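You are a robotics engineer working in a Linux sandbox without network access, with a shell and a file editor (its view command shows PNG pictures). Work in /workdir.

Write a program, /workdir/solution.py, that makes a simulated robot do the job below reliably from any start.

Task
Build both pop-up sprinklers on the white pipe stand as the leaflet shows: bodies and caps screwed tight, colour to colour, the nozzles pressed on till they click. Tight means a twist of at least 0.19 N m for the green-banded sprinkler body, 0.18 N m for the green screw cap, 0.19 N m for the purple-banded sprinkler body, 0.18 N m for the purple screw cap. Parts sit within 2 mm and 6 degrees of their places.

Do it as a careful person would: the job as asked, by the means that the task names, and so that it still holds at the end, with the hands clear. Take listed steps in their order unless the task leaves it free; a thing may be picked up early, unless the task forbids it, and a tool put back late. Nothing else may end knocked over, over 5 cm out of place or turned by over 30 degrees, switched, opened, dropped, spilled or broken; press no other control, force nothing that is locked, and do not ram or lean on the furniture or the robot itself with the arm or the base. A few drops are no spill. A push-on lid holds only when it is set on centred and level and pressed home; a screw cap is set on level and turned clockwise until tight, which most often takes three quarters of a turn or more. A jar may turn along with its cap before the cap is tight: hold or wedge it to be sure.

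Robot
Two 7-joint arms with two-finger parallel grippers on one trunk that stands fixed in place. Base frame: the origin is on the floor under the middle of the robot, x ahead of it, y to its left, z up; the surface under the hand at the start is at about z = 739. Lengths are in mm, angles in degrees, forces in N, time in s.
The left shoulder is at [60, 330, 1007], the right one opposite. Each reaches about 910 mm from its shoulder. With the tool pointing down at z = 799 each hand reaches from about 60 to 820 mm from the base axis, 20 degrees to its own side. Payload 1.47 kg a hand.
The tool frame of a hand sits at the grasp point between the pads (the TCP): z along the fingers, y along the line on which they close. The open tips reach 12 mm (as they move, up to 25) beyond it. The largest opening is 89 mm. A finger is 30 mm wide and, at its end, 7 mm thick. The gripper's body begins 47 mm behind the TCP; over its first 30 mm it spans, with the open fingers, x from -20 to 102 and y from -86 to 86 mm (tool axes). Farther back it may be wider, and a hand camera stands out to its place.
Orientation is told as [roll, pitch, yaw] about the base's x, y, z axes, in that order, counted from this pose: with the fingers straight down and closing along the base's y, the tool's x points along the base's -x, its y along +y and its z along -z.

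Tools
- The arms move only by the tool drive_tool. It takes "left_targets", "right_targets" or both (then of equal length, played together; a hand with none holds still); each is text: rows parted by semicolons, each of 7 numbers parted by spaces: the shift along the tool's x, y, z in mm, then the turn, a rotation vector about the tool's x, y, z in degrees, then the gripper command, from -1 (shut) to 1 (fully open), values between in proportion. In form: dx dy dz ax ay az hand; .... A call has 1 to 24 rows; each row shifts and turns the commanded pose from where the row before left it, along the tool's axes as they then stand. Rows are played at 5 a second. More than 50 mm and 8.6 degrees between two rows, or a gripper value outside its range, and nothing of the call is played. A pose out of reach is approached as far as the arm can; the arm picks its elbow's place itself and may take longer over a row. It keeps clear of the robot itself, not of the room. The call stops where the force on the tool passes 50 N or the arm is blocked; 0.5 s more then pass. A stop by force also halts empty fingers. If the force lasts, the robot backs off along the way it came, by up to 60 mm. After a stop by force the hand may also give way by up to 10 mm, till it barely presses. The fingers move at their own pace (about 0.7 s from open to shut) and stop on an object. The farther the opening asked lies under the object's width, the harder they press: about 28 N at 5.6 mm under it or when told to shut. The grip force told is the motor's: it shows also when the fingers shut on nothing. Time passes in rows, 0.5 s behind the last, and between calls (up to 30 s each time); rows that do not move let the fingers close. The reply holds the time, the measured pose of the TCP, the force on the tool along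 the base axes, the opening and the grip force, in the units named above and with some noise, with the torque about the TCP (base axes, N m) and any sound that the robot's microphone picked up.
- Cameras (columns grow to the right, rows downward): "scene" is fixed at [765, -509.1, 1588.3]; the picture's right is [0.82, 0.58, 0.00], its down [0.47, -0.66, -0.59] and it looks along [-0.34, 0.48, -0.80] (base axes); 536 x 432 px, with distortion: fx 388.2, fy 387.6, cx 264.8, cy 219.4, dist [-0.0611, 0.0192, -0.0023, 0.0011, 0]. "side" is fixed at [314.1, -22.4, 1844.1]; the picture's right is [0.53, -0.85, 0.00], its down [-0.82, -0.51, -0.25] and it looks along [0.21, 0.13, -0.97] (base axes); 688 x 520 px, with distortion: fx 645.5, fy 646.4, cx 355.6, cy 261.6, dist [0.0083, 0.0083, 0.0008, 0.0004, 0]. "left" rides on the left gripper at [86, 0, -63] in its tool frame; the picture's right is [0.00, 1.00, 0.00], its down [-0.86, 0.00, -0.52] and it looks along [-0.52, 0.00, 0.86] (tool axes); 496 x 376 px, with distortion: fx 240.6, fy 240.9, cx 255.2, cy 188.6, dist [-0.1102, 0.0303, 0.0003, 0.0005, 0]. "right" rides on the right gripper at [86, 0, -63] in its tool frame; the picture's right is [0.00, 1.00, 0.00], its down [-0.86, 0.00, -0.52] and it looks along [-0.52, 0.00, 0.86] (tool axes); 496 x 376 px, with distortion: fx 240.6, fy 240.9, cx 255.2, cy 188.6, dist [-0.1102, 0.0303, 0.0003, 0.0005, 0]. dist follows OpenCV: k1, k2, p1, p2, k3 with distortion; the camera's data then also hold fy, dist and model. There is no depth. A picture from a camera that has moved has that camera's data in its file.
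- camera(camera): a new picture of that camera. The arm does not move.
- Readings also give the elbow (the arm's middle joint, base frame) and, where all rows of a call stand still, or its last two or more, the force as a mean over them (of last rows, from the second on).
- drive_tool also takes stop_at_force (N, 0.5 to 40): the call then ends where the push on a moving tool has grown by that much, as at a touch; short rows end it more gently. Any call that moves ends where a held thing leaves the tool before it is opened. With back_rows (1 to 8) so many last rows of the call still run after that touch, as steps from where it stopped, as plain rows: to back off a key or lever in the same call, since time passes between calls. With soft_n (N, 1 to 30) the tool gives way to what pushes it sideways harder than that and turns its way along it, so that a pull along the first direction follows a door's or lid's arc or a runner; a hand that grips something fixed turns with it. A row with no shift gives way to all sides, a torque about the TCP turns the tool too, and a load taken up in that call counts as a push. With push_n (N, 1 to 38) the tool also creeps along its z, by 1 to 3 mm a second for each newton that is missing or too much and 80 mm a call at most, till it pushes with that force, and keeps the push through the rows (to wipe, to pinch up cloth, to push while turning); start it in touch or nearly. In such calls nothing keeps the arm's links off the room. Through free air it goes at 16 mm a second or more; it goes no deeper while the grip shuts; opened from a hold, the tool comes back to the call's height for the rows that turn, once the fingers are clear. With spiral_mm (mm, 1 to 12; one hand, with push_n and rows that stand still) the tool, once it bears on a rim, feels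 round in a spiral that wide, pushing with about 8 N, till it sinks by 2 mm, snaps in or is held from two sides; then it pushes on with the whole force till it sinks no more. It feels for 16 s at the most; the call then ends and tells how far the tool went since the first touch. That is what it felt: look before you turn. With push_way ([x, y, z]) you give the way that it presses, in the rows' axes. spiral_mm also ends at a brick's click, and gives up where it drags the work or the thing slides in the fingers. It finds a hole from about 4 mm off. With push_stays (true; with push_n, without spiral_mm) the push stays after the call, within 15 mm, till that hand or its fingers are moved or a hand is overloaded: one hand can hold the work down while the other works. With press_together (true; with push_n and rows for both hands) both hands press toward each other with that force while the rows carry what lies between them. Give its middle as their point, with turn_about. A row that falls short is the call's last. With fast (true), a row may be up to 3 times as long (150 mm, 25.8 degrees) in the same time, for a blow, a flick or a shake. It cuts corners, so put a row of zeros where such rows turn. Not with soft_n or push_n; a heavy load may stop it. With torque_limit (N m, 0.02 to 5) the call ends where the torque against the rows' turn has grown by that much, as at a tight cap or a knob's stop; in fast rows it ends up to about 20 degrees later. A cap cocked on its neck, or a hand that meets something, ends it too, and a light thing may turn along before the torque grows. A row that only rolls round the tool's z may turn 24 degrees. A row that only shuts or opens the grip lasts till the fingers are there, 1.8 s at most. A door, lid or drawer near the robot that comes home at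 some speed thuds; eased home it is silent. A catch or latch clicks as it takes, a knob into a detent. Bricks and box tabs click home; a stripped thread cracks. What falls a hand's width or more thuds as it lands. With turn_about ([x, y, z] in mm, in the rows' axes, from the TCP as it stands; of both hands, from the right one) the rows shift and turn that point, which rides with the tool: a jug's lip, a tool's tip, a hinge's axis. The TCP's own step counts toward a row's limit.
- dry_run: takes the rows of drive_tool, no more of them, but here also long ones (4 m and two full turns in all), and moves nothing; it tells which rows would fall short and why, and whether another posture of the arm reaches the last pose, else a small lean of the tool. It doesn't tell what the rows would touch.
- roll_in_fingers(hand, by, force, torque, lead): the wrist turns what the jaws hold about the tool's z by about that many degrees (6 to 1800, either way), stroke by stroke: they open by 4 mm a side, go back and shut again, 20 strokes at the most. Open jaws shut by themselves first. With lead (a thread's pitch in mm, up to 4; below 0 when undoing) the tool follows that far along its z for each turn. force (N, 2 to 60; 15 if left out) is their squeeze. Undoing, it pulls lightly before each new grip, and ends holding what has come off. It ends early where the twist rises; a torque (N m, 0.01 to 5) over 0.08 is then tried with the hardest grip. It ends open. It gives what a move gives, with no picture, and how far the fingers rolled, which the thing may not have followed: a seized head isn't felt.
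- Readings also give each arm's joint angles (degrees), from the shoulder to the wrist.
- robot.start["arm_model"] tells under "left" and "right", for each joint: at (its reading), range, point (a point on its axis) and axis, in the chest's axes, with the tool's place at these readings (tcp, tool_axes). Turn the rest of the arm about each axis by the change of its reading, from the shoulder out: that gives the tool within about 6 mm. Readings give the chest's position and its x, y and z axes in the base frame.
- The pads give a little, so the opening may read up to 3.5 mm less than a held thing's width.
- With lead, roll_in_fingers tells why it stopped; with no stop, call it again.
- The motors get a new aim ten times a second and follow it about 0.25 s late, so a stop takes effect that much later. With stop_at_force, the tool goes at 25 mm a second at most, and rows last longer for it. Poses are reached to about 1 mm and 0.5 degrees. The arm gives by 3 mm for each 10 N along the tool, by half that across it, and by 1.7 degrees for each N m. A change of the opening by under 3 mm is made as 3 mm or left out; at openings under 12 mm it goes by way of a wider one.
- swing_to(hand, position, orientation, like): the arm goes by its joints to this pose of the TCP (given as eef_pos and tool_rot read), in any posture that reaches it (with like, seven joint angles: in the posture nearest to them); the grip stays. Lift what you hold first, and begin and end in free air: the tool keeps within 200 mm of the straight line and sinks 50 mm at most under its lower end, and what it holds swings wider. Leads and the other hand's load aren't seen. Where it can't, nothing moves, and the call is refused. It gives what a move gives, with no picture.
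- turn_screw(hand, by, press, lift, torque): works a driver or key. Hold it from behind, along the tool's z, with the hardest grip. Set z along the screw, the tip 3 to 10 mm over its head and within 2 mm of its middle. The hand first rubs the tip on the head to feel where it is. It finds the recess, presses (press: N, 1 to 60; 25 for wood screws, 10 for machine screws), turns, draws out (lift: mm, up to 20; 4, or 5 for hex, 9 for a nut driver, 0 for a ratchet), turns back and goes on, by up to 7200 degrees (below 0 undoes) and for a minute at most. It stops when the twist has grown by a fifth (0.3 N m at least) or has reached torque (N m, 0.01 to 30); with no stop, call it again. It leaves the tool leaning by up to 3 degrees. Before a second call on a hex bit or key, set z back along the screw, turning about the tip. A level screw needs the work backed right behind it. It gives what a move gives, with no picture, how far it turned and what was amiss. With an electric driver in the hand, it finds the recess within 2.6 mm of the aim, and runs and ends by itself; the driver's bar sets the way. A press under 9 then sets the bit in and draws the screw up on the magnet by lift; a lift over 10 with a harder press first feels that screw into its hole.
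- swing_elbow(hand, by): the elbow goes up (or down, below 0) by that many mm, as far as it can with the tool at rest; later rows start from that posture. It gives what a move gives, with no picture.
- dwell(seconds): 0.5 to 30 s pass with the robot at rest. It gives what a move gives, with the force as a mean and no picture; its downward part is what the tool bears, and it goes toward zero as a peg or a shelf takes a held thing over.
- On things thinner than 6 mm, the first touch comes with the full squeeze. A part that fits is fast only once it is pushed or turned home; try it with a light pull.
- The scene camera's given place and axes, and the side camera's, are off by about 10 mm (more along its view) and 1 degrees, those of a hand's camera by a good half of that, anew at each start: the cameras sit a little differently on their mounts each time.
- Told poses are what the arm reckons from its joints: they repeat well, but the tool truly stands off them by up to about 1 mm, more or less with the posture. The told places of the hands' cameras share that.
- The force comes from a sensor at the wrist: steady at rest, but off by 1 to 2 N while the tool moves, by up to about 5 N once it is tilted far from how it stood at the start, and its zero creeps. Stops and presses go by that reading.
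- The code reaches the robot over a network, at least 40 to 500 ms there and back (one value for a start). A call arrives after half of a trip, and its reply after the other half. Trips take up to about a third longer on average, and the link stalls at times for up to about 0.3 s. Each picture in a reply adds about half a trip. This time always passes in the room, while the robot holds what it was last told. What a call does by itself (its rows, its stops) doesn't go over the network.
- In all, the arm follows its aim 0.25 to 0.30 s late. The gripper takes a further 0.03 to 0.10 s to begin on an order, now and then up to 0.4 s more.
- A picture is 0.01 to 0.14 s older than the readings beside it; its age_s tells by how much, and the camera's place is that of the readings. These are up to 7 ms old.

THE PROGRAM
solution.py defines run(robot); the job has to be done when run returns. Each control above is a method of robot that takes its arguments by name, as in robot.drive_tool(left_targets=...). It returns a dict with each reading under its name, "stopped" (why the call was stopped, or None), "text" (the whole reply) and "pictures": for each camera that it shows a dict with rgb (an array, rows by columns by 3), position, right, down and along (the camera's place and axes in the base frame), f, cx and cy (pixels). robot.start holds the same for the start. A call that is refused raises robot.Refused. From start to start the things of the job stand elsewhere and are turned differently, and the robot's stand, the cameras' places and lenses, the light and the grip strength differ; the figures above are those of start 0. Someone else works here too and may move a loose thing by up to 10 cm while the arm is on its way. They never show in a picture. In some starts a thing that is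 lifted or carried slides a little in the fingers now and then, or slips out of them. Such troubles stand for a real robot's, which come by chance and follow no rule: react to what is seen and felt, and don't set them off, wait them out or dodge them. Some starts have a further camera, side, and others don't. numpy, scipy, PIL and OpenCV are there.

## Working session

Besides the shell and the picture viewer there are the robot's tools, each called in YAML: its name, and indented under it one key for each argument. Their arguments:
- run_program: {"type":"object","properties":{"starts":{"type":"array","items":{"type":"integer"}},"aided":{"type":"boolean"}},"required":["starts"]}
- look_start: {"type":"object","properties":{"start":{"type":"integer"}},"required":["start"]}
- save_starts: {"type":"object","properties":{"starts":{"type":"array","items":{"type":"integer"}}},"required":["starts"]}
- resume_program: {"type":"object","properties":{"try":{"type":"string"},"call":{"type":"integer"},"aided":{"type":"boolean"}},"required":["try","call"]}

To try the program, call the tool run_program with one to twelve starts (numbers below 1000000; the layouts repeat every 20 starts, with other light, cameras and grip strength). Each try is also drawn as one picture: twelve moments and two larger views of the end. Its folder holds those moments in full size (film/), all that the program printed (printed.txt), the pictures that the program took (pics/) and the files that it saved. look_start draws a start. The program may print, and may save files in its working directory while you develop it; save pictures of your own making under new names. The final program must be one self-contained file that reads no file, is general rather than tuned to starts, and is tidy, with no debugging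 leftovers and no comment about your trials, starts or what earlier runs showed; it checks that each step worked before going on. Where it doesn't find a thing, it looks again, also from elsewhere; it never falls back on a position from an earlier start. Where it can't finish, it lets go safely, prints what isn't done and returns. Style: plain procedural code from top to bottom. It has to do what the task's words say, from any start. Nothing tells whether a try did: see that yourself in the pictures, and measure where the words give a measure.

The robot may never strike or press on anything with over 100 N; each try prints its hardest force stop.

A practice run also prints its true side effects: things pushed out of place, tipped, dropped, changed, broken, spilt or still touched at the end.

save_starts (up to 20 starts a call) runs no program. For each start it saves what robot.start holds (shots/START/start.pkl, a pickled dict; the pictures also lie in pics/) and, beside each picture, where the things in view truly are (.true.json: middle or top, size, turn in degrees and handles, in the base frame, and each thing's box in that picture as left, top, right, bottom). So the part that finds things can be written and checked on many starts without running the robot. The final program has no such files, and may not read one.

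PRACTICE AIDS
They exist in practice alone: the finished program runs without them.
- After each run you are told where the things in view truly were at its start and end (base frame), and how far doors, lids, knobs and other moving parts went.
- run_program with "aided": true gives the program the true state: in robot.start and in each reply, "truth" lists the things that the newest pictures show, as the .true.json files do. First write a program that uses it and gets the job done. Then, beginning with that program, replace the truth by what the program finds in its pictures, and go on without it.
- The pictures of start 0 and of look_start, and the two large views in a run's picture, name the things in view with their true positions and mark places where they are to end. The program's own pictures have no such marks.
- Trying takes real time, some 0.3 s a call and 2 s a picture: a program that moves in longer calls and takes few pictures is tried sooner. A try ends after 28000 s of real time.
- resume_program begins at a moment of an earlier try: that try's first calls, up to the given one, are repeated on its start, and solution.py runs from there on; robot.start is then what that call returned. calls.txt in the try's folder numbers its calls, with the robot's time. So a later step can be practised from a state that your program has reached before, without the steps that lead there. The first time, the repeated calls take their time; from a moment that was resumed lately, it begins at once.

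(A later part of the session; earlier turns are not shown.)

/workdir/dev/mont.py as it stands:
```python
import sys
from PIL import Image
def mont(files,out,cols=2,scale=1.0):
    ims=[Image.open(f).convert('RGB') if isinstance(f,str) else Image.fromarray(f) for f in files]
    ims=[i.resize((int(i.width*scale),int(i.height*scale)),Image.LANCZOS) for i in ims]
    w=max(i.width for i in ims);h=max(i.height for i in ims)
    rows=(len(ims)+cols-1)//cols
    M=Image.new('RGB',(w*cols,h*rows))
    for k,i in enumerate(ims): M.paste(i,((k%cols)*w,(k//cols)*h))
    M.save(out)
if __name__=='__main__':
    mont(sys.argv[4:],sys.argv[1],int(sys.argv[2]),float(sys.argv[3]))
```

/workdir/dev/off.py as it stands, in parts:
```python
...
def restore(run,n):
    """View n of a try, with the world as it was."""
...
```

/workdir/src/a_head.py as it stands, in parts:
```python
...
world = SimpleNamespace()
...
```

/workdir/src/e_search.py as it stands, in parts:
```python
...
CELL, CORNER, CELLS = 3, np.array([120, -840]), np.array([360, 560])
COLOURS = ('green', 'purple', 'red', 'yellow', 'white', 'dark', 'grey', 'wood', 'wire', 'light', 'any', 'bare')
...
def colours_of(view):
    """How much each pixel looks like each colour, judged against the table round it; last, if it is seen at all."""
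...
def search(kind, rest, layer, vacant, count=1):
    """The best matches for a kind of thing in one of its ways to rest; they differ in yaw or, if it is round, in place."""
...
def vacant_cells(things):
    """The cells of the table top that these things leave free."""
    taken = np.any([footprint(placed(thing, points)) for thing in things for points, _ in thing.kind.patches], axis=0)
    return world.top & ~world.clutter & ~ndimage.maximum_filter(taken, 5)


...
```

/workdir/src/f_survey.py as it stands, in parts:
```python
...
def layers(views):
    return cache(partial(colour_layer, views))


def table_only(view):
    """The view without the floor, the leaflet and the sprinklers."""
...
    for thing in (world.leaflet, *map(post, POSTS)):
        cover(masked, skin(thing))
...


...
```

```bash
cd /workdir && cat src/f_survey.py src/g_plan.py
```

```text
# ---------------------------------------------------------------- keeping track of the table

# Where the left hand looks from, as x, y, yaw and tilt; the right one mirrors it.
LOOKOUTS = [(640, 470, 15, 31), (640, 150, 0, 31), (400, 160, 0, 31), (370, 160, -165, 15), (400, 480, 0, 31),
            (370, 480, 165, 15)]
SEARCH_ORDER = ('body', 'cap', 'nozzle', 'stem', 'seal', 'holder', 'spring', 'filter')


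def lookouts(hand, shift=0):
    return [np.array([x - shift, (y + 2 * shift) * SIDE[hand], 1070, yaw * SIDE[hand], 0, tilt], float)
            for x, y, yaw, tilt in LOOKOUTS]


def calibrate(hand):
    """Finds how the hand's camera sits on its mount, against another background if need be."""
    results = []
    for pose in lookouts(hand):
        travel(hand, pose)
        grip(hand, 20)
        narrow = take_view(hand)
        grip(hand, WIDE_OPEN)
        results.append(mount_from_fingers([take_view(hand), narrow]))
        if results[-1][1] > 0.88:
            break
    log('mount', hand, results)  #DEV
    world.mount[hand] = max(results, key=lambda result: result[1])[0]


def obstacle_points(without=None):
    boxes = np.argwhere(world.clutter[::4, ::4]) * 4 * CELL + CORNER
    return np.vstack([np.c_[boxes, np.full(len(boxes), world.table + height)] for height in (40, 100)]
                     + [skin(thing) for thing in (world.stand, world.leaflet, *world.loose) if thing and thing is not without])


def find_stand(views):
    stands = search(stand_kind(), (0, 0), layers(views), np.ones(CELLS, bool), 4)
    return max((rated(stand, views, (5, 5, 10, 0.01, 0.01, 3)) for stand in stands), key=lambda stand: stand.merit)


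def layers(views):
    return cache(partial(colour_layer, views))


def table_only(view):
    """The view without the floor, the leaflet and the sprinklers."""
    masked = changed(view, free=cv2.fillPoly(np.zeros_like(view.free), [np.int32(project(view, world.rim))], 1))
    for thing in (world.leaflet, *map(post, POSTS)):
        cover(masked, skin(thing))
    return changed(view, colours=colours_of(view) * masked.free[..., None])


def post(colour, shown=SEATS):
    """A post of the stand with the parts on it, as a thing."""
    return changed(world.stand, kind=make_kind('post', [((0, 0, 0), UP, stack(colour, shown))]),
                   foot=np.r_[placed(world.stand, (POSTS[colour], 0, 0))[:2], world.table])


def loose_kinds(role):
    if role == 'holder':
        return [world.props.holder] * 2
    return [world.kit[colour][role] for colour in POSTS if role not in world.fitted[colour]]


def matches(role, views, layer, region=True):
    """For each loose thing of a role, its best matches at the places that the known things leave free."""
    known = [thing for thing in (world.stand, *world.loose) if (role, thing.kind.role) != ('spring', 'holder')]
    vacant, found = vacant_cells(known) & region, {}
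    for name, kind in {kind.name: kind for kind in loose_kinds(role)}.items():
        things = [thing for rest in kind.rests for thing in search(kind, rest, layer, vacant, 4)]
        least = max(thing.score for thing in things) - 0.25
        found[name] = [rated(thing, views) for thing in things if thing.score > least]
    dev.found = sum(found.values(), [])  #DEV
    return [found[kind.name] for kind in loose_kinds(role)]


def best_apart(choices):
    """One good match from each list, no two of them in one place, with the highest merit in all."""
    picks = [[thing for thing in things if thing and thing.merit > 0.8] for things in product(*[some + [None] for some in choices])]
    return max((things for things in picks if len(things) < 2 or KDTree(skin(things[0])).query(skin(things[1]))[0].mean() > 12),
               key=lambda things: sum(thing.merit for thing in things))


def survey():
    """Looks over the whole table, each time from other places, and finds everything on it."""
    views = []
    for hand in HANDS:
        for pose in lookouts(hand, (0, 30, -20)[world.surveys % 3]):
            if posture(hand, pose) is not None:
                travel(hand, pose)
                if world.opening[hand] < WIDE_OPEN:
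                    grip(hand, WIDE_OPEN)
                views.append(look(hand))
        world.tone[hand] = table_tone([view for view in views if view.hand == hand])
    world.stand = find_stand(views)
    if not world.surveys:
        world.table = world.stand.foot[2]
    layer = layers(views)
    table, = search(world.props.table, (0, 0), layer, np.ones(CELLS, bool))
    world.rim = placed(table, np.r_[border(1390, 5, 375), border(-1390, 745, 375)])
    top = footprint(world.rim)
    world.leaflet, = search(world.props.leaflet, (0, 0), layer, ndimage.minimum_filter(top, 30))
    top &= ~footprint(skin(world.leaflet))
    views = [table_only(view) for view in views]
    layer = layers(views)
    world.clutter = ndimage.maximum_filter(ndimage.minimum_filter((layer(0)[COLOURS.index('bare')] < 100) & top, 20), 34)
    world.top, world.loose = ndimage.maximum_filter(top, 9), []
    for role in SEARCH_ORDER:
        world.loose += best_apart(matches(role, views, layer))
        [dev_found('survey', thing) for thing in world.loose if thing.kind.role == role]  #DEV
    if len(world.loose) < sum(len(loose_kinds(role)) for role in SEARCH_ORDER): log('MISSING, found', [thing.kind.name for thing in world.loose])  #DEV
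    if not world.surveys:
        solid = [thing for thing in world.loose if thing.kind.role in SEARCH_ORDER[:5]] + [world.stand]
        world.table += np.median([refined(thing, views, (3, 3, 5, 0.01, 0.01, 3)).foot[2] - resting_height(thing) for thing in solid])
    log('table', round(world.table, 1), 'stand', world.stand.foot.round(1), round(world.stand.score, 2), round(world.stand.support, 2))  #DEV
    world.surveys, world.doubt = world.surveys + 1, False


def resting_height(thing):
    return world.table + thing.rest[0]


def find(kind, colour):
    """The loose part of that kind that lies nearest to the post of that colour."""
    for _ in range(4):
        found = [thing for thing in world.loose if thing.kind is kind]
        if found and not world.doubt:
            return min(found, key=lambda thing: norm(thing.foot - post(colour).foot) - norm(thing.foot - world.stand.foot))
        survey()
    raise RuntimeError(f'the {kind.name} is nowhere to be seen')


def viewpoints(hand, target, yaw):
    """Two poses at a safe height that see the target from different sides, the last one near that yaw."""
    obstacles, poses = obstacle_points(), []
    for tilt, turn, rise in product((0, 15, -15, 30, 45), range(-180, 180, 30), (0, 60)):
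        pose = np.array([0., 0, 0, yaw + turn, 0, tilt])
        ahead, _, along = axes(pose).T
        line = target - 35 * ahead * bool(world.load)
        pose[:3] = line + along * (safe_height(world.load) + rise - line[2]) / along[2]
        if room(hand, pose, opening_of(hand) if world.load else WIDE_OPEN, obstacles, world.load) > 18:
            poses.append((abs(tilt) + rise / 2, pose[:3] + 86 * ahead - 63 * along, pose))
    if not poses:
        raise Retry(f'the {hand} hand cannot look there')
    _, camera, last = min(poses, key=lambda option: option[0] + abs(option[2][3] - yaw) / 10)
    return min(poses, key=lambda option: option[0] - min(norm(option[1] - camera), 145))[2], last


def look(hand):
    """A picture in which the fingers and their load count as hidden."""
    view = cover_fingers(take_view(hand))
    if world.load:
        follow_load(view)
        cover(view, placed(carried(), world.load.kind.bulk * [1.2, 1.2, 1] - [[0, 0, 0]]))
    return view


def presence(thing, views):
    """How much of a thing shows in the best of the views; 1 if none of them sees its place."""
    return max(filter(np.isfinite, (likeness(thing, view)[0] for view in views)), default=1)


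def inspect(hand, target, yaw):
    """Two views of a place, after making sure that the things round it still are where they were."""
    views = []
    for pose in viewpoints(hand, target, yaw):
        travel(hand, pose)
        if not world.load and world.opening[hand] < WIDE_OPEN:
            grip(hand, WIDE_OPEN)
        views.append(look(hand))
    near = [thing for thing in (world.stand, *world.loose) if norm((thing.foot - target)[:2]) < 200]
    log('  near', [(thing.kind.name, round(float(presence(thing, views)), 2)) for thing in near])  #DEV
    for thing in near:
        if presence(thing, views) < 0.15:
            world.doubt = True
            world.loose = [other for other in world.loose if other is not thing]
            raise Retry(f'the {thing.kind.name} is not where it was')
    return views


# ---------------------------------------------------------------- choosing grips

SLACK = 14
TILTS = (0, 8, -8, 16, -16, 28, -28, 35, -35, 45, -45, 55, 62)


def upright(thing):
    return thing.turn[2, 2] > 0.5


def lying(thing):
    return abs(thing.turn[2, 2]) < 0.5


def in_hand(thing, pose):
    """A part in the axes of a hand whose pads have centred it."""
    axis = thing.turn[:, 2] @ axes(pose)
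    return changed(thing, foot=(thing.foot - pose[:3]) @ axes(pose) * [1, 0, 1], turn=spin('y', heading(axis[[2, 0]])))


def carried():
    """The part in the hand, in the base frame."""
    pose = hand_pose(world.load.hand)
    return changed(world.load, foot=pose[:3] + axes(pose) @ world.load.foot, turn=axes(pose) @ world.load.turn)


def slant(load):
    """The tilt at which the hand holds its load upright."""
    return heading(load.turn[[2, 0], 2] * [-1, 1])


def can_stand(load):
    return abs(slant(load)) < 70


def holding(load, foot, yaw):
    """The pose that stands the load on that foot; a load that the hand cannot stand up is laid on its side."""
    pose = np.array([0, 0, 0, yaw, 0, slant(load) - (0 if can_stand(load) else np.copysign(90, slant(load)))])
    return shifted(pose, foot - axes(pose) @ load.foot)


def off_table(pose, opening):
    return shifted(pose, max(0, 0.5 - ground_gaps(pose, opening)[0]) * UP)


def grasp(thing, tilt, yaw):
    """The pose that grips a part, with the low corner of the pads where it lies low, and the load that this gives."""
    kind = thing.kind
    if lying(thing):
        yaw += wrap(2 * (heading(thing.turn[:, 2]) - yaw)) / 2
    by_foot = not (upright(thing) or lying(thing)) or (kind.role == 'seal' and tilt != 0)
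    hold = 8 if by_foot else kind.hold
    width = 2 * max(radius for radius, _, low, high, _ in kind.tubes if low - 5.5 < hold < high + 5.5)
    point, pose = placed(thing, hold * UP), np.array([0., 0, 0, yaw, 0, tilt])
    for aside in -np.sign(tilt) * np.arange(11):
        pose[:3] = point - axes(pose) @ [aside, 0, tip_length(width) - 5.5]
        if ground_gaps(pose, width)[0] > 1.5:
            break
    pose = off_table(pose, width)
    return pose, changed(in_hand(thing, pose), width=width)


def work_yaws(hand, load, colour):
    """The longest clockwise run of yaws at which the hand can bring its load onto a post."""
    foot, obstacles = post(colour).foot, obstacle_points()
    obstacles = obstacles[norm((obstacles - foot)[:, :2], axis=1) > 25]
    runs = [[]]
    for yaw in heading(foot - SHOULDER[hand]) + np.arange(147, -148, -21):
        high = holding(load, foot + (stack_height(colour) + 15) * UP, yaw)
        low = holding(load, foot + seat(colour, load.kind.role) * UP, yaw)
        if room(hand, low, load.width + SLACK, obstacles) > 5 and access(hand, high, load.width + SLACK, obstacles, load) > 5:
            runs[-1].append(yaw)
        else:
            runs.append([])
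    return max(runs, key=len)


def can_fit(hand, load, colour):
    return can_stand(load) and len(work_yaws(hand, load, colour)) > 3 * (load.kind.role in ('body', 'cap'))


def staging(hand, load, colour, origin):
    """A free spot where the hand can set its load down for the hand that works best at the post, and a yaw for it."""
    foot, obstacles = post(colour).foot, obstacle_points()
    fitter = min(HANDS, key=lambda other: abs(norm((foot - SHOULDER[other])[:2]) - 470))
    free = ndimage.distance_transform_edt(vacant_cells([world.stand, *world.loose]), CELL)[::9, ::9]
    spots = np.argwhere(free > 45) * 9 * CELL + CORNER
    costs = norm(spots - origin[:2], axis=1) + norm(spots - foot[:2], axis=1) - 10 * np.minimum(free[free > 45], 90)
    spots = [spot for spot in spots[np.argsort(costs)] if 340 < norm(spot - SHOULDER[fitter][:2]) < 620
             and norm(spot - SHOULDER[hand][:2]) < 720 and SIDE[fitter] * spot[1] > -230]
    best, height = (6, None), world.table + (0 if can_stand(load) else load.kind.rests[1][0])
    for spot, turn in product(spots[:80], (0, 35, -35, 70, -70, 110, -110, 145, -145)):
        spot, yaw = np.r_[spot, height], heading(spot - SHOULDER[hand][:2]) + turn
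        pose = off_table(holding(load, spot, yaw), load.width)
        if can_stand(load) or abs(wrap(heading(axes(pose) @ load.turn[:, 2]) - heading(SHOULDER[fitter] - spot))) < 50:
            best = max(best, (access(hand, pose, load.width + SLACK, obstacles, load), (spot, yaw)), key=lambda option: option[0])
        if best[0] > 20:
            break
    return best[1]


def plan(thing, colour):
    """The hand, tilt and yaw to pick a part with, and whether it then goes straight to its post."""
    options, detours, best = [], {}, (np.inf, None)
    obstacles = obstacle_points(thing)
    for hand, tilt, turn in product(HANDS, TILTS, range(0, 360, 180 if lying(thing) else 15)):
        pose, load = grasp(thing, tilt, heading(thing.turn[:, 2]) + turn)
        if abs(slant(load)) < 156:
            distance, _, _, roll, _, _ = to_polar(hand, pose)
            awkward = 15 * (tilt != 0) + (tilt ** 2 + holding(load, thing.foot, 0)[5] ** 2) / 45
            options.append((awkward + abs(roll) / 20 + abs(distance - 480) / 20, hand, pose, load))
    for cost, hand, pose, load in sorted(options, key=lambda option: option[0]):
        key = hand, round(slant(load))
        if cost + detours.get(key, 0) >= best[0]:
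            continue
        gap = access(hand, pose, load.width + SLACK, obstacles)
        if gap < 2:
            continue
        if key not in detours:
            detours[key] = detour(hand, thing, load, colour)
        total = cost + detours[key] + max(14 - gap, 0) ** 2
        if total < best[0]:
            best = total, (hand, pose[5], pose[3], detours[key] == 0)
    if best[1] is None:
        raise RuntimeError(f'no hand can get at the {thing.kind.name}')
    log('PLAN', thing.kind.name, thing.foot.round(), round(best[0]), best[1])  #DEV
    return best[1]


def detour(hand, thing, load, colour):
    """What the way to the post adds to a grip's cost.  Parts that are pressed or screwed go on at a slant only if they must."""
    if can_fit(hand, load, colour):
        if abs(slant(load)) < 1 or load.kind.role in ('stem', 'spring', 'filter'):
            return 0
        straight = grasp(changed(thing, turn=np.eye(3)), 0, 0)[1]
        if upright(thing) and not any(can_fit(other, straight, colour) for other in HANDS):
            return 0
    if not staging(hand, load, colour, thing.foot):
        return np.inf
    return 100 if can_stand(load) else 350
```

```bash
cd /workdir && cat src/h_work.py src/z_dev.py
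```

```text
# ---------------------------------------------------------------- picking up and setting down

def pick(hand, thing, tilt, yaw):
    """Looks at a part again from near, grips it and lifts it."""
    views = inspect(hand, placed(thing, thing.kind.length / 2 * UP), yaw)
    world.loose = [other for other in world.loose if other is not thing]
    plain = [table_only(view) for view in views]
    near = ndimage.maximum_filter(footprint(skin(thing)), 15)
    seen = max(sum(matches(thing.kind.role, plain, layers(plain), near), [rated(thing, plain)]), key=lambda match: match.merit)
    dev_found('close', seen)  #DEV
    if seen.merit < 0.8:
        world.doubt = True
        raise Retry(f'that is no {thing.kind.name}')
    if seen.kind is not thing.kind:
        world.loose = [changed(other, kind=thing.kind) if other.kind is seen.kind else other for other in world.loose]
    if seen.kind is not thing.kind or norm(seen.foot - thing.foot) > 15 or seen.turn[:, 2] @ thing.turn[:, 2] < 0.9:
        world.loose.append(seen)
        raise Retry(f'the {thing.kind.name} lies otherwise than it seemed')
    world.loose.append(seen)
    pose, load = grasp(seen, tilt, yaw)
    rise = (skin(seen)[:, 2].max() - world.table + 14 - ground_gaps(pose, load.width)[0]) * UP
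    grip(hand, load.width + SLACK)
    travel(hand, shifted(pose, rise))
    views.append(look(hand))
    thing = refined(seen, views, (3, 3, 1, 0.01, 0.01, 3))
    log('  low', (thing.foot - seen.foot).round(2), 'z', round(thing.foot[2] - resting_height(thing), 2), round(thing.support, 2), round(refined(thing, views[-1:], [0.01] * 6, [1.5]).support, 2), round(float(presence(thing, views[-1:])), 2))  #DEV
    if presence(thing, views[-1:]) < 0.15:
        raise Retry(f'the {thing.kind.name} is not under the hand')
    thing.foot[2] = resting_height(thing)
    pose, load = grasp(thing, tilt, yaw)
    tare(hand)
    settle(hand, shifted(pose, rise), 1.5)
    move(hand, shifted(pose, 1.5 * UP), 5, stop_at_force=5)
    if not arrived(hand, pose):
        move(hand, shifted(pose, rise))
        raise Retry(f'the fingers met something over the {thing.kind.name}')
    settle(hand, pose, 0.5)
    grip(hand, load.width + 4)
    before = hand_pose(hand)
    width = grip(hand, 0)
    log('  gripped', width, load.width, (before - pose).round(2), (hand_pose(hand) - before).round(2), felt(hand)[0].round(1))  #DEV
    if not -4 < width - load.width < 2:
        grip(hand, load.width + SLACK)
        move(hand, shifted(pose, rise))
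        raise Retry(f'the fingers did not get the {thing.kind.name}')
    world.loose.pop()
    world.load = changed(in_hand(thing, before), hand=hand, width=load.width)
    nudge(hand, 35 * UP, 7)


def slid(load, values):
    """The load after it has shifted between the pads and turned about the point where they hold it."""
    turn, pivot = spin('y', values[2]), placed(load, load.kind.hold * UP)
    return changed(load, foot=pivot + turn @ (load.foot - pivot) + [values[0], 0, values[1]], turn=turn @ load.turn)


def follow_load(view):
    """Notes it if the view shows that the load has slid in the fingers."""
    def place(values):
        load = slid(world.load, values)
        return axes(view.pose) @ load.turn, view.pose[:3] + axes(view.pose) @ load.foot, None

    sighting = view, partial(outline, world.load.kind.rods), place
    values, support = fit([sighting], np.zeros(3), (1, 1, 3), (4, 3, 2, 1.5))
    log('  load', values.round(2), support.round(2), fit([sighting], np.zeros(3), (1, 1, 3), (1.5,))[1].round(2), fit([sighting], np.zeros(3), (1, .001, .001), (3, 2, 1.5))[0][0].round(2), opening_of(view.hand))  #DEV


def let_go(hand, height):
    """Opens the fingers and lifts them over that height."""
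    opening, world.load = opening_of(hand) + SLACK, None
    grip(hand, opening)
    nudge(hand, max(height + 12 - world.table - ground_gaps(hand_pose(hand), opening)[0], 5) * UP, 12)


def set_down(colour):
    """Stands the load on a free spot of the table, from where it can be picked up well."""
    hand = world.load.hand
    place = staging(hand, world.load, colour, carried().foot)
    if place is None:
        raise RuntimeError(f'there is no room for the {world.load.kind.name}')
    spot, yaw = place
    inspect(hand, spot, yaw)
    travel(hand, holding(world.load, spot + 30 * UP, yaw))
    look(hand)
    pose = off_table(holding(world.load, spot, yaw), world.load.width)
    tare(hand)
    move(hand, shifted(pose, 15 * UP))
    if not move(hand, shifted(pose, 3 * UP), 3, stop_at_force=4):
        sink(hand, spot, spot[2] - 15, 2)
    rest = world.load.kind.rests[not can_stand(world.load)]
    thing = carried()
    log('  set down', (thing.foot - spot).round(1), felt(hand)[0].round(1))  #DEV
    thing = changed(thing, rest=rest, turn=spin('z', heading(thing.turn[:, 2])) @ spin('y', rest[1]))
    world.loose.append(thing)
    let_go(hand, skin(thing)[:, 2].max())


# ---------------------------------------------------------------- fitting

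def sink(hand, aim, floor, force, step=1.5):
    """Lowers the load in small steps till its foot is at the floor or it pushes with that force.

    It keeps over the aim while it is free, and gives way to side forces once it touches.
    """
    for _ in range(100):
        foot, push = carried().foot, felt(hand)[0]
        dev_step(hand, aim)  #DEV
        if foot[2] <= floor or push[2] >= force:
            break
        aside = 0.5 * (aim - foot)[:2] if norm(push) < 1.5 else 0.15 * push[:2]
        nudge(hand, np.r_[np.clip(aside, -1.5, 1.5), -min(step, max(foot[2] - floor, 1))])
    return foot[2]


def comply(hand, push, turn=0, **options):
    """One small move that gives way to side forces, brings the push nearer to that asked and turns the load."""
    here, foot = hand_pose(hand), carried().foot
    shift = np.clip((felt(hand)[0] - push * UP) * [0.15, 0.15, 0.4], -2, 2)
    poses = [np.r_[foot + spin('z', turn * share) @ (here[:3] - foot) + shift * share, here[3] + turn * share, here[4:]]
             for share in np.linspace(0, 1, int(abs(turn) / 8.3) + 2)]
    stopped = drive(hand, poses, **options)
    dev_step(hand, None)  #DEV
    return stopped


def bear(hand, push):
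    for _ in range(12):
        if norm(felt(hand)[0] - push * UP) < 1.5:
            break
        comply(hand, push)


def thread(hand, aim, rim, depth):
    """Lowers the load past a rim; where it catches there, it tries again a little to the side."""
    for radius, angle in [(0, 0), *product((0.8, 1.6, 2.4), range(0, 360, 60))]:
        spot = aim + radius * spin('z', angle + 37 * radius)[:, 0]
        if radius: log('  PECK', radius, angle)  #DEV
        if sink(hand, spot, rim - depth - 0.5, 3) < rim - depth:
            return carried().foot
        bear(hand, 0)
        nudge(hand, 4 * UP)
    raise Retry(f'the {world.load.kind.name} does not go in')


def twist(hand):
    """The torque against a clockwise turn of the load about its axis."""
    force, torque = felt(hand)
    return (torque + np.cross(hand_pose(hand)[:3] - carried().foot, force))[2]


def regrip(hand, yaw):
    """Opens the fingers, turns back round the part to that yaw and grips it again."""
    bear(hand, 0)
    load, foot, start = world.load, carried().foot, hand_pose(hand)
    back = (yaw - start[3]) % 360
    world.load = None
    grip(hand, load.width + SLACK)
    drive(hand, [holding(load, foot, start[3] + turn) for turn in np.linspace(0, back, int(back / 8.3) + 2)])
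    move(hand, holding(load, foot, yaw))
    settle(hand, holding(load, foot, yaw), 0.6)
    grip(hand, 0)
    world.load = load
    check_hold()


def screw(hand, yaws, floor):
    """Turns the load clockwise, stroke by stroke, till it stops on the floor, and then tightens it."""
    for _ in range(50):
        left = (hand_pose(hand)[3] - yaws[-1] + 20) % 360 - 20
        if left < 10:
            regrip(hand, yaws[0])
            bear(hand, 5)
            continue
        if comply(hand, 5, -min(left, 41), torque_limit=0.12) or twist(hand) > 0.12:
            for _ in range(15):
                if twist(hand) > 0.3:
                    break
                comply(hand, 6, -1.5)
            log('  tight', round(twist(hand), 2), round(carried().foot[2] - floor, 1))  #DEV
            if twist(hand) > 0.24:
                return
    raise RuntimeError(f'the {world.load.kind.name} does not get tight')


def press(hand, floor, limit, turn=0):
    """Pushes the load down ever harder till it clicks or is at the floor."""
    for push in np.r_[np.arange(4, limit, 2), [limit] * 4]:
        if world.clicked or carried().foot[2] < floor:
            break
        comply(hand, push + 2, turn)


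def tamp(hand, top, yaw, limit):
    """Presses with the shut finger tips on a part's top till it clicks; tells how high that top then is."""
    pose = np.r_[top + (tip_length(0) + 10) * UP, yaw, 0, 0]
    grip(hand, 0)
    move(hand, pose)
    tare(hand)
    settle(hand, pose, 0.7)
    move(hand, shifted(pose, -20 * UP), 3, stop_at_force=4)
    for _ in range(30):
        force = felt(hand)[0]
        if world.clicked or force[2] > limit:
            break
        nudge(hand, np.r_[0.15 * force[:2], -1.5])
    height = hand_pose(hand)[2] - tip_length(0)
    log('  tamp', force.round(1), round(height - top[2], 1), world.clicked)  #DEV
    nudge(hand, 45 * UP, 8)
    return height


def take_aim(hand, colour, yaw):
    """Brings the load over a post; tells where the post's axis is, and where the stem on it stands."""
    mouth = stack_height(colour) * UP
    views = inspect(hand, post(colour).foot + mouth, yaw)
    before = world.stand.foot  #DEV
    world.stand = refined(world.stand, views, reaches=(6, 4, 3, 2, 1.5))
    log('  stand', (world.stand.foot - before).round(1), round(world.stand.support, 2))  #DEV
    travel(hand, holding(world.load, post(colour).foot + mouth + 15 * UP - 25 * spin('z', yaw)[:, 0], yaw))
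    views.append(look(hand))
    axis = top = refined(post(colour, ('post', 'body', 'cap')), views, (3, 3, 0.02, 0.01, 0.01, 0.01))
    if 'stem' in world.fitted[colour]:
        top = refined(changed(post(colour, ['stem', 'filter']), foot=axis.foot), views, (3, 3, 0.02, 0.01, 0.01, 0.01))
    log('  aim', (axis.foot - post(colour).foot).round(2), round(axis.support, 2), (top.foot - axis.foot).round(2), round(top.support, 2))  #DEV
    move(hand, holding(world.load, top.foot + mouth + 15 * UP, yaw))
    tare(hand)
    move(hand, holding(world.load, top.foot + mouth + 6 * UP, yaw), 3, stop_at_force=4)
    return axis.foot, top.foot


def deliver(colour):
    """Takes the load to its post and fits it."""
    hand, kind, yaws = world.load.hand, world.load.kind, work_yaws(world.load.hand, world.load, colour)
    if not yaws:
        raise Retry(f'the {kind.name} has to be gripped anew')
    yaw = yaws[0 if kind.role in ('body', 'cap') else len(yaws) // 2]
    axis, top = take_aim(hand, colour, yaw)
    mouth, floor = world.table + stack_height(colour), world.table + seat(colour, kind.role)
    rim = world.table + seat(colour, 'body') + world.kit[colour]['body'].length
    world.clicked = False
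    if kind.role == 'body':
        sink(hand, thread(hand, axis, mouth, 3.8), floor, 4)
        screw(hand, yaws, floor)
    elif kind.role == 'stem':
        sink(hand, thread(hand, axis, mouth, 4), floor - 3, 2.5, 3)
    elif kind.role == 'spring':
        sink(hand, thread(hand, top, mouth, 10), floor, 2.5, 3)
    elif kind.role == 'seal':
        thread(hand, top, mouth, 3)
        sink(hand, axis, floor, 4, 2)
        press(hand, floor - 1, 20, -4)
    elif kind.role == 'cap':
        sink(hand, axis, rim + 5, 4, 3)
        sink(hand, axis, floor, 4)
        screw(hand, yaws, floor)
    elif kind.role == 'filter':
        sink(hand, thread(hand, top, mouth, 5), floor, 2.5)
    else:
        sink(hand, top, floor, 4)
        press(hand, floor - 1.5, 22)
    log('  FITTED', kind.name, (carried().foot - [*axis[:2], floor]).round(1), felt(hand)[0].round(1), world.clicked)  #DEV
    bear(hand, 0)
    foot = carried().foot
    world.fitted[colour].append(kind.role)
    world.stand.kind = stand_kind()
    let_go(hand, world.table + stack_height(colour) + 8)
    if kind.role == 'nozzle' and not world.clicked:
        tamp(hand, np.r_[foot[:2], floor + kind.length + 6], yaw, 42)
    views = inspect(hand, axis + stack_height(colour) * UP, hand_pose(hand)[3])
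    if kind.role != 'spring':
        part = refined(changed(post(colour, [kind.role]), foot=np.r_[foot[:2], world.table]), views, (3, 3, 3, 0.01, 0.01, 0.01))
        log('  CHECK', (part.foot - [*foot[:2], world.table]).round(2), round(part.support, 2), round(float(presence(part, views)), 2))  #DEV


def fit_part(colour, role):
    """Fetches a part and fits it, by way of a free spot on the table where it first needs another grip."""
    for _ in range(12):
        try:
            if role in world.fitted[colour]:
                return
            if world.load:
                set_down(colour)
            thing = find(world.kit[colour][role], colour)
            hand, tilt, yaw, direct = plan(thing, colour)
            pick(hand, thing, tilt, yaw)
            if direct:
                deliver(colour)
        except Retry as reason:
            print(f'Trying again: {reason}.')
            log('RETRY', reason)  #DEV
    raise RuntimeError(f'the {colour} {role} could not be fitted')


def run(robot):
    vars(world).update(robot=robot, readings=dict(robot.start), kit=make_kit(), props=make_props(), table=740., tone={},
                       opening=dict.fromkeys(HANDS, WIDE_OPEN), mount=dict.fromkeys(HANDS, np.zeros(6)),
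                       fitted={colour: ['post'] for colour in POSTS}, stand=None, leaflet=None, loose=[],
                       clutter=np.zeros(CELLS, bool), load=None, clicked=False, doubt=True, surveys=0)
    dev_start()  #DEV
    try:
        for hand in HANDS:
            swing(hand, PARKED[hand])
        for hand in HANDS:
            calibrate(hand)
        for role, colour in product(STEPS, POSTS):
            fit_part(colour, role)
        print('Both sprinklers are built.')
    except RuntimeError as reason:
        print(f'Stopped: {reason}.')
        log('STOPPED', reason)  #DEV
    for hand in HANDS:
        park(hand)


import pickle, time
np.set_printoptions(suppress=True, linewidth=200, legacy='1.25')
dev = SimpleNamespace(truth={}, n=0, aim=np.zeros(3), t0=time.time())
def log(*a): print(f"[{world.readings['time_s']:.0f} p{dev.n}]", *a, file=open('log.txt', 'a'))
def dev_note(T):
    for t in T or []:
        old = dev.truth.setdefault(t['name'], [])
        two = t['name'] in ('wiper seal', 'nozzle filter', 'wooden parts holder')
        near = [o for o in old if norm(np.subtract(o['centre'], t['centre'])) < 3 and abs(o['tilt'] - t['tilt']) < 3] if 'tilt' in t else []
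        if world.load and all(x in t['name'] for x in world.load.kind.name.split()):
            c = carried(); d = t['centre'] - placed(c, c.kind.length / 2 * UP)
            if norm(d) < 40:
                tilt = np.degrees(np.arccos(c.turn[2, 2]))
                if norm(d) > 2.2 or abs(tilt - t['tilt']) > 1.6: log('  TRUTH load off', (d @ axes(hand_pose(c.hand))).round(1), 'tilt', t['tilt'], round(tilt, 1))
                continue
        if not near:
            if len(old) > two: log('  TRUTH', t['name'], t['centre'], t.get('yaw'), t.get('tilt'), t.get('foot_top_z'))
            old.append(t)
def dev_start(): dev_note(world.robot.start.get('truth'))
def dev_view(hand, reply):
    dev.n += 1; dev_note(reply.get('truth'))
    d = lambda t: t and dict(name=t.kind.name, **{k: v for k, v in vars(t).items() if k != 'kind'})
    pic = dict(reply['pictures'][hand]); pic['rgb'] = cv2.imencode('.png', pic['rgb'])[1]
    pickle.dump(dict(hand=hand, pic=pic, truth=reply.get('truth'), last={k: v for k, v in world.readings.items() if k not in ('pictures', 'truth')},
                     mount=world.mount, table=world.table, tone=world.tone, fitted=world.fitted, load=d(world.load), stand=d(world.stand), leaflet=d(world.leaflet),
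                     loose=[d(t) for t in world.loose], rim=getattr(world, 'rim', None), clutter=np.packbits(world.clutter), top=np.packbits(getattr(world, 'top', world.clutter))), open(f'v{dev.n:03d}.pkl', 'wb'))
def dev_drive(hand, reply, options):
    more = [l for l in reply['text'].split('\n') if not l.startswith(('left', 'right', 'chest', 'time_s', 'stopped', 'truth'))]
    if more or reply['stopped']: log('  >>', (reply['stopped'] or '')[:200], str(more)[:200], options, opening_of(hand))
def dev_found(tag, thing):
    c = placed(thing, getattr(thing.kind, 'length', 0) / 2 * UP)
    e = min([norm((c - t['centre'])[:2]) for n, T in dev.truth.items() if all(x in n for x in thing.kind.name.split()) for t in T], default=-1)
    log('  ', tag, thing.kind.name, c.round(), thing.rest[1], 'score', round(float(thing.score), 2), round(thing.support, 2), round(thing.merit, 2), 'err', round(e, 1), 'BAD' if e > 4 else '')
def dev_step(hand, aim):
    if aim is not None: dev.aim = aim
    print(f"[{world.readings['time_s']:.0f}]", world.load.kind.name, (carried().foot - [*dev.aim[:2], world.table]).round(1), hand_pose(hand)[3:].round(1), felt(hand)[0].round(1), felt(hand)[1].round(2), opening_of(hand), file=open('steps.txt', 'a'))
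```

```bash
cd /workdir && cat dev/ed.py dev/off.py dev/t15.py dev/t14.py /tmp/q.py; ls runs; ls runs/017_start0 | head -30; df -h /workdir | tail -1
```

```text
def sub(f,a,b):
    f='/workdir/src/'+f if '/' not in f else f
    s=open(f).read(); assert s.count(a)==1,(f,a,s.count(a)); open(f,'w').write(s.replace(a,b))
def between(f,a,b,new):
    f='/workdir/src/'+f if '/' not in f else f
    s=open(f).read(); i=s.index(a); j=s.index(b,i+1) if b else len(s); open(f,'w').write(s[:i]+new+s[j:])
import glob,pickle,time,sys,os
for f in sorted(glob.glob('/workdir/src/[a-y]_*.py')): exec(compile(open(f).read(),f,'exec'))
sys.path.insert(0,'/workdir/dev')
from mont import mont
np.set_printoptions(suppress=True,precision=2,linewidth=200)
def log(*a): print(*a)
def loadview(f,h=None):
    d=pickle.load(open(f,'rb')); h=h or ('left' if 'left' in os.path.basename(f) else 'right')
    world.readings=d['last']; v=make_view(h,d['pic']); v.truth=d['truth']
    R=v.turn@Rotation.from_euler('zyx',[90,-31.13,0],degrees=True).as_matrix().T
    v.pose=np.r_[v.place-R@dict(left=[87,.33,-62.85],right=[85.5,0,-62.35])[h],Rotation.from_matrix(R*[1,-1,-1]).as_euler('ZXY',degrees=True)*[1,1,-1]]
    return v
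def rundir(s): return glob.glob(f'/workdir/runs/01[456]_start{s}')[0]
def load(s):
    D=rundir(s); g=lambda p:[loadview(f) for f in sorted(glob.glob(f'{D}/{p}.pkl'))]
    return g('sv_*'),g('fing_*'),g('st_*'),pickle.load(open(D+'/truth.pkl','rb'))
def overlay(v,uv,cen=None,half=60,z=6,uv2=None):
    if cen is None: cen=(uv.min(0)+uv.max(0))/2
    x0,y0=int(cen[0])-half,int(cen[1])-half
    M=np.array([[z,0,-(x0-.5)*z-.5],[0,z,-(y0-.5)*z-.5]],float)
    im=cv2.warpAffine(v.image.astype(np.uint8),M,(int(2*half*z),int(2*half*z)),flags=cv2.INTER_CUBIC)
    for U,col in ((uv,(255,0,0)),(uv2,(0,255,255))):
        if U is None: continue
        for p in U@M[:,:2].T+M[:,2]:
            if np.abs(p).max()<1e4: cv2.circle(im,(int(round(p[0])),int(round(p[1]))),1,col,-1)
    return im
def ortho(v,origin,yaw,z,half=(160,140),res=.4):
    a,b=np.meshgrid(np.arange(-half[0],half[0],res),-np.arange(-half[1],half[1],res))
    P=np.stack([a,b,0*a+z],-1)@spin('z',yaw).T+origin
    u=project(v,P).astype(np.float32)
    return cv2.remap(v.image,u,None,cv2.INTER_CUBIC).clip(0,255).astype(np.uint8)
def tubes_of(n):
    if 'stem' in n: return stem_tubes(99 if 'short' in n else 134)
    if 'spring' in n: return spring_tubes(59.5 if 'short' in n else 94.5)
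    if 'cap' in n: return cap_tubes(n.split()[0])
    if 'spray' in n: return nozzle_tubes(n.split()[0])
    if 'seal' in n: return SEAL_TUBES
    if 'filter' in n: return FILTER_TUBES
    if 'body' in n: return body_tubes(85 if 'green' in n else 120,n.split('-')[0])
def restore(run,n):
    """View n of a try, with the world as it was."""
    d=pickle.load(open(glob.glob(f'/workdir/runs/{run}')[0]+f'/v{n:03d}.pkl','rb'))
    if not hasattr(world,'kit'): world.kit=make_kit(); world.props=make_props()
    vars(world).update(readings=d['last'],mount=d['mount'],table=d['table'],tone=d['tone'],fitted=d['fitted'],rim=d['rim'],doubt=False,surveys=1)
    for k in('clutter','top'): setattr(world,k,np.unpackbits(d[k]).reshape(CELLS)>0)
    K={k.name:k for k in [*world.kit['green'].values(),*world.kit['purple'].values(),*vars(world.props).values(),stand_kind()]}
    mk=lambda t:t and SimpleNamespace(kind=K[t['name']],**{k:v for k,v in t.items() if k!='name'})
    world.load,world.stand,world.leaflet=map(mk,(d['load'],d['stand'],d['leaflet'])); world.loose=[mk(t) for t in d['loose']]
    d['pic']['rgb']=cv2.imdecode(d['pic']['rgb'],1); v=make_view(d['hand'],d['pic']); v.truth=d['truth']
    return cover_fingers(v)
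def show(v,t,half=60,z=4): return overlay(v,project(v,placed(t,outline(t.kind.rods,(eye(v)-t.foot)@t.turn)[0])),half=half,z=z)
def quality(t,V):
    q=[]
    for v in V:
        P,Tn=outline(t.kind.rods,(eye(v)-t.foot)@t.turn); P=placed(t,P); u=project(v,P); f=lookup(v.free,u)>0
        if f.sum()<20: continue
        miss,stg=nearest_edges(v,u[f],edge_normals(v,P[f],Tn[f]@t.turn.T),2); q.append(np.mean(np.exp(-(miss/.7)**2)*np.minimum(stg/5,1)))
    return np.mean(q)
def tune(cases,make,p,step=.4,rounds=3,spread=(3,3,1,.01,.01,3)):
    p=np.array(p,float)
    def f(p): 
        return np.mean([quality(changed(t,kind=make(p,t)),V) for t,V in cases])
    for r in range(rounds):
        cases=[(refined(changed(t,kind=make(p,t)),V,spread,(8,6,4,3,2,1.5) if r==0 else (2,1.5)),V) for t,V in cases]
        for i in range(len(p)):
            d=np.arange(-3,4)*step/(r+1); q=[f(p+np.eye(len(p))[i]*x) for x in d]; p[i]+=d[np.argmax(q)]
        print(p,round(max(q),3),flush=True)
    return cases
dev=SimpleNamespace()
def judge(t,T):
    c=placed(t,getattr(t.kind,'length',0)/2*UP)
    def err(u):
        e=norm((c-u['centre'])[:2])
        if t.kind.role in SEATS:
            d=abs(u['tilt']-t.rest[1]); e+=100*(d>30 and not(t.kind.role=='spring' and d>150))+100*(abs(c[2]-u['centre'][2])>5)
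        return e
    return min([err(u) for u in T if all(x in u['name'] for x in t.kind.name.split())],default=-1)
def dev_found(tag,t):
    e=judge(t,T); false=max([f for f in dev.found if f.kind is t.kind and judge(f,T)>(5 if tag=="close" else 110)],key=lambda f:f.merit,default=None)
    if t.kind.role!='holder' and (e>3 or t.merit<1.1 or (false and false.merit>t.merit-.25) or tag!='survey') or t.merit<1: print('  ',tag,t.kind.name,t.rest[1],np.round([t.score,t.support,t.merit,e],2),'false',false and np.round([false.rest[1],false.score,false.support,false.merit,judge(false,T)],2),flush=True)
exec(open('/workdir/dev/off.py').read())
travel=grip=lambda *a:None
for s in map(int,sys.argv[1:]):
    sv,fg,st,T=load(s)
    vars(world).update(kit=make_kit(), props=make_props(), table=740., tone={},
                       opening=dict.fromkeys(HANDS, WIDE_OPEN), mount=dict.fromkeys(HANDS, np.zeros(6)),
                       fitted={colour: ['post'] for colour in POSTS}, stand=None, leaflet=None, loose=[],
                       clutter=np.zeros(CELLS, bool), load=None, clicked=False, doubt=True, surveys=0)
    for i,h in enumerate(HANDS): world.mount[h]=mount_from_fingers([sv[6*i],fg[i]])[0]
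    it=iter(sv); look=lambda h:cover_fingers(next(it))
    print('START',s,T[0]['foot_top_z'][0]); t0=time.time(); survey(); print(round(time.time()-t0),'s',round(world.stand.merit,2))
exec(open('/workdir/dev/off.py').read())
travel=grip=lambda *a:None
for s in map(int,sys.argv[1:]):
    sv,fg,st,T=load(s)
    vars(world).update(kit=make_kit(), props=make_props(), table=740., tone={},
                       opening=dict.fromkeys(HANDS, WIDE_OPEN), mount=dict.fromkeys(HANDS, np.zeros(6)),
                       fitted={colour: ['post'] for colour in POSTS}, stand=None, leaflet=None, loose=[],
                       clutter=np.zeros(CELLS, bool), load=None, clicked=False, doubt=True, surveys=0)
    for i,h in enumerate(HANDS): world.mount[h]=mount_from_fingers([sv[6*i],fg[i]])[0]
    it=iter(sv); look=lambda h:cover_fingers(next(it))
    print('START',s,T[0]['foot_top_z'][0]); survey()
    for role,colour in product(STEPS,POSTS):
        t0=time.time(); th=find(world.kit[colour][role],colour); _log=log; log=lambda *a:None
        p=plan(th,colour); log=_log
        pose,ld=grasp(th,*p[1:3]); gap=access(p[0],pose,ld.width+SLACK,obstacle_points(th))
        world.loose=[o for o in world.loose if o is not th]
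        if p[1] or not p[3] or gap<14: print('  ',th.kind.name,th.foot.round(),p[0],p[1],round(p[2]),'gap',round(gap),'direct' if p[3] else staging(p[0],ld,colour,th.foot),round(time.time()-t0,1))
        world.fitted[colour].append(role); world.stand.kind=stand_kind()
exec(open('/workdir/dev/off.py').read())
for r,ns in (('017_start0',(17,18)),('017_start0',(32,33)),('017_start0',(60,61)),('017_start0',(74,75)),('017_start48',(17,18)),('017_start48',(23,24)),('017_start0',range(5,17)),('017_start0',range(36,48)),('017_start48',range(25,37))):
    V=[restore(r,n) for n in ns]; T=sum([v.truth for v in V],[])
    if len(V)>2: restore(r,ns[-1]+1)
    world.loose=[t for t in world.loose if t.kind.name!='green body']; P=[table_only(v) for v in V]
    dev_found('close',max(matches('body',P,layers(P))[0],key=lambda t:t.merit))
002_start1
003_start0
004_start0
005_start0
006_start0
007_start0
008_start0
009_start0
010_start0
011_start0
012_start0
013_start0
014_start20
014_start21
014_start22
014_start23
014_start24
014_start25
014_start26
014_start27
015_start28
015_start29
015_start30
015_start31
015_start32
015_start33
015_start34
015_start35
015_start36
015_start37
015_start38
015_start39
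016_start42
016_start43
016_start45
016_start46
016_start47
016_start48
016_start49
016_start52
016_start55
016_start56
017_start0
017_start48
calls.txt
film
film.png
log.txt
pics
printed.txt
solution.py
v001.pkl
v002.pkl
v003.pkl
v004.pkl
v005.pkl
v006.pkl
v007.pkl
v008.pkl
v009.pkl
v010.pkl
v011.pkl
v012.pkl
v013.pkl
v014.pkl
v015.pkl
v016.pkl
v017.pkl
v018.pkl
v019.pkl
v020.pkl
v021.pkl
v022.pkl
v023.pkl
/dev/vda        252G  2.6G   79G   4% /
```

```bash
cd /workdir && cat > /tmp/q2.py <<'E'
exec(open('/workdir/dev/off.py').read())
ims=[]
for r,ns,c in (('017_start48',(23,24),(444,513)),('017_start0',(60,61),(554,554))):
    V=[restore(r,n) for n in ns]; T=sum([v.truth for v in V],[])
    print([t for t in T if 'green-b' in t['name']][:1])
    world.loose=[t for t in world.loose if t.kind.name!='green body']; P=[table_only(v) for v in V]
    L=layers(P); ij=np.int_((np.array(c)-CORNER)/CELL)
    vac=vacant_cells([world.stand,*world.loose])
    print('top',world.top[tuple(ij)],'clutter',world.clutter[tuple(ij)],'vac',vac[tuple(ij)])
    k=world.kit['green']['body']
    for rest in k.rests:
        print(rest,[(t.foot.round(),round(t.score,2)) for t in search(k,rest,L,vac,4)])
    for v in V: ims.append(v.image.astype(np.uint8))
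    ims.append(cv2.resize(np.dstack([world.top,world.clutter,vac]).astype(np.uint8)*200,(496,376)))
mont(ims,3)
E
cat dev/mont.py; OMP_NUM_THREADS=1 python3 /tmp/q2.py
```

```text
import sys
from PIL import Image
def mont(files,out,cols=2,scale=1.0):
    ims=[Image.open(f).convert('RGB') if isinstance(f,str) else Image.fromarray(f) for f in files]
    ims=[i.resize((int(i.width*scale),int(i.height*scale)),Image.LANCZOS) for i in ims]
    w=max(i.width for i in ims);h=max(i.height for i in ims)
    rows=(len(ims)+cols-1)//cols
    M=Image.new('RGB',(w*cols,h*rows))
    for k,i in enumerate(ims): M.paste(i,((k%cols)*w,(k//cols)*h))
    M.save(out)
if __name__=='__main__':
    mont(sys.argv[4:],sys.argv[1],int(sys.argv[2]),float(sys.argv[3]))
[{'name': 'green-banded sprinkler body', 'centre': [444.0, 513.0, 778.0], 'size': [37.0, 37.0, 85.0], 'yaw': -113.0, 'tilt': 0, 'foot_top_z': [736.0, 821.0]}]
top True clutter False vac True
(0, 0) [(array([453., 524., 735.]), np.float64(0.14)), (array([786., 464., 735.]), np.float64(0.06)), (array([390., 488., 735.]), np.float64(0.06)), (array([474., 566., 735.]), np.float64(0.05))]
(np.float64(18.2), np.int64(90)) [(array([387., 492., 753.]), np.float64(0.2)), (array([493., 477., 753.]), np.float64(0.13)), (array([463., 527., 753.]), np.float64(0.23)), (array([449., 575., 753.]), np.float64(0.15))]
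(np.float64(85.0), 180) [(array([478., 567., 820.]), np.float64(0.08)), (array([394., 480., 820.]), np.float64(0.06)), (array([382., 510., 820.]), np.float64(0.04)), (array([454., 528., 820.]), np.float64(0.03))]
[]
top False clutter False vac False
(0, 0) [(array([ 99., 839., 739.]), np.float64(0.0)), (array([ 99., 839., 739.]), np.float64(0.0)), (array([ 99., 839., 739.]), np.float64(0.0)), (array([ 99., 839., 739.]), np.float64(0.0))]
(np.float64(18.2), np.int64(90)) [(array([ 73., 822., 757.]), np.float64(0.0)), (array([100., 796., 757.]), np.float64(0.0)), (array([125., 824., 757.]), np.float64(0.0)), (array([ 98., 848., 757.]), np.float64(0.0))]
(np.float64(85.0), 180) [(array([733., 504., 824.]), np.float64(0.0)), (array([724., 528., 824.]), np.float64(0.0)), (array([ 82., 822., 824.]), np.float64(0.0)), (array([ 82., 822., 824.]), np.float64(0.0))]Traceback (most recent call last):
    format = EXTENSION[ext]
             ~~~~~~~~~^^^^^
KeyError: ''

The above exception was the direct cause of the following exception:

Traceback (most recent call last):
  File "/tmp/q2.py", line 15, in <module>
    mont(ims,3)
    ~~~~^^^^^^^
  File "/workdir/dev/mont.py", line 10, in mont
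    M.save(out)
    ~~~~~~^^^^^
ValueError: unknown file extension: 
```

```bash
cd /workdir && sed -i "s/^mont(ims,3)/mont(ims,'v\/a.png',3)/" /tmp/q2.py && OMP_NUM_THREADS=1 python3 /tmp/q2.py >/dev/null
```

```text
(no output)
```

View /workdir/v/a.png

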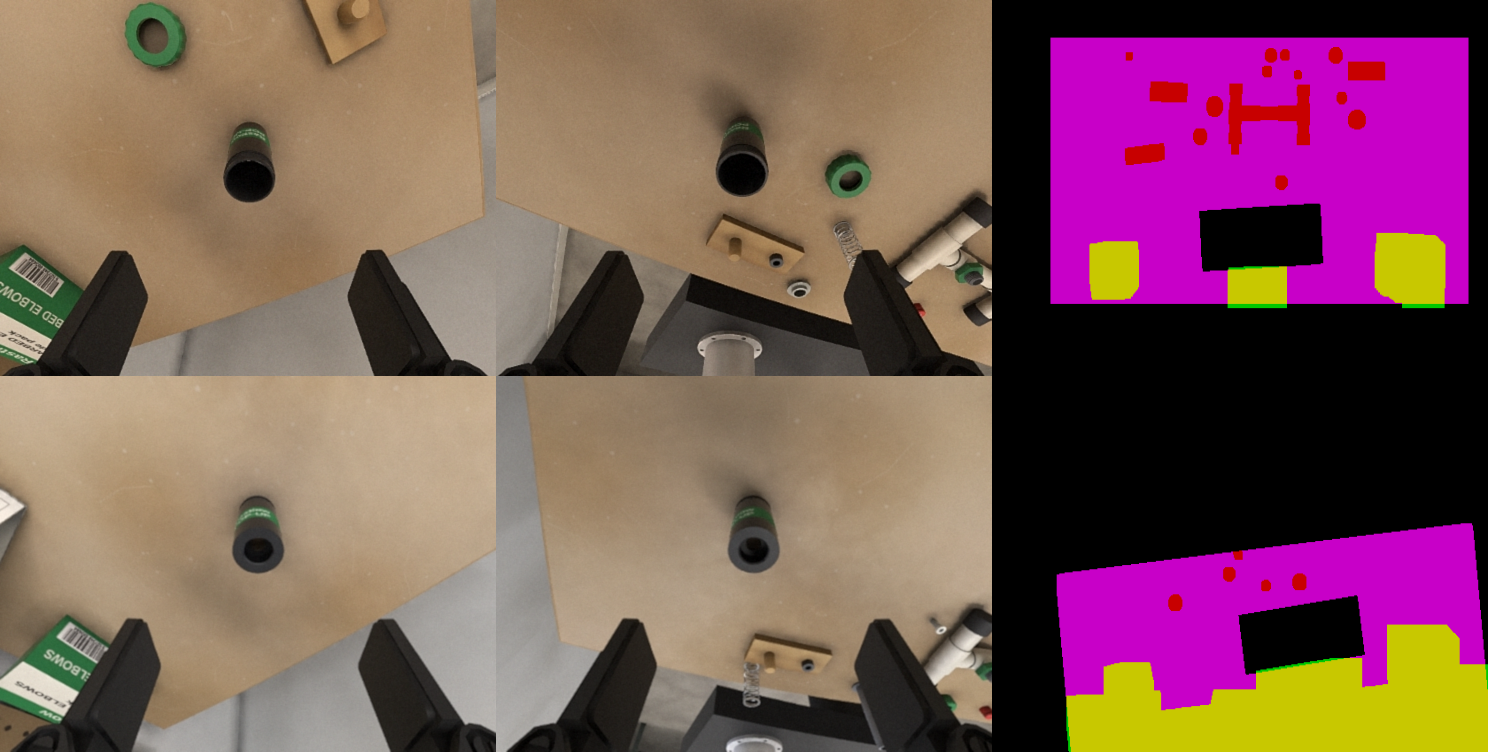

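```bash
cd /workdir && cat > /tmp/q2.py <<'E'
exec(open('/workdir/dev/off.py').read())
ims=[]
for r,n in (('017_start48',24),('017_start0',61),('017_start0',51),('017_start0',53)):
    v=restore(r,n); C=colours_of(v); g=lambda *n:np.uint8(255*np.dstack([C[...,COLOURS.index(x)] for x in n]))
    print(world.tone)
    ims+=[v.image.astype(np.uint8),g('dark','green','wood'),g('any','any','any')]
mont(ims,'v/a.png',3,0.8)
E
OMP_NUM_THREADS=1 python3 /tmp/q2.py; grep -n "table\|MISSING" runs/017_start0/log.txt
```

```text
{'left': array([ 4.86,  0.19, -0.26], dtype=float32), 'right': array([ 4.92,  0.13, -0.26], dtype=float32)}
{'left': array([ 5.08,  0.14, -0.2 ], dtype=float32), 'right': array([ 4.97,  0.17, -0.26], dtype=float32)}
{'left': array([ 5.06,  0.14, -0.2 ], dtype=float32), 'right': array([ 4.91,  0.17, -0.26], dtype=float32)}
{'left': array([ 5.06,  0.14, -0.2 ], dtype=float32), 'right': array([ 4.91,  0.17, -0.26], dtype=float32)}
19:[131 p16] table 738.8 stand [505.1  82.4 738.5] 0.29 0.67
44:[274 p31] table 738.8 stand [505.1  82.3 738.6] 0.27 0.64
70:[434 p47] table 738.8 stand [505.2  82.6 738.5] 0.31 0.67
87:[543 p59] table 738.8 stand [505.3  82.4 738.5] 0.28 0.67
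108:[665 p73] table 738.8 stand [504.9  82.3 738.7] 0.27 0.66
130:[795 p87] table 738.8 stand [505.1  82.5 738.5] 0.31 0.68
151:[918 p101] table 738.8 stand [505.2  82.5 738.5] 0.28 0.66
172:[1038 p115] table 738.8 stand [505.1  82.5 738.5] 0.27 0.65
195:[1174 p129] table 738.8 stand [505.1  82.5 738.3] 0.31 0.68
216:[1298 p143] table 738.8 stand [505.2  82.5 738.5] 0.28 0.68
237:[1419 p157] table 738.8 stand [505.2  82.4 738.6] 0.27 0.65
```

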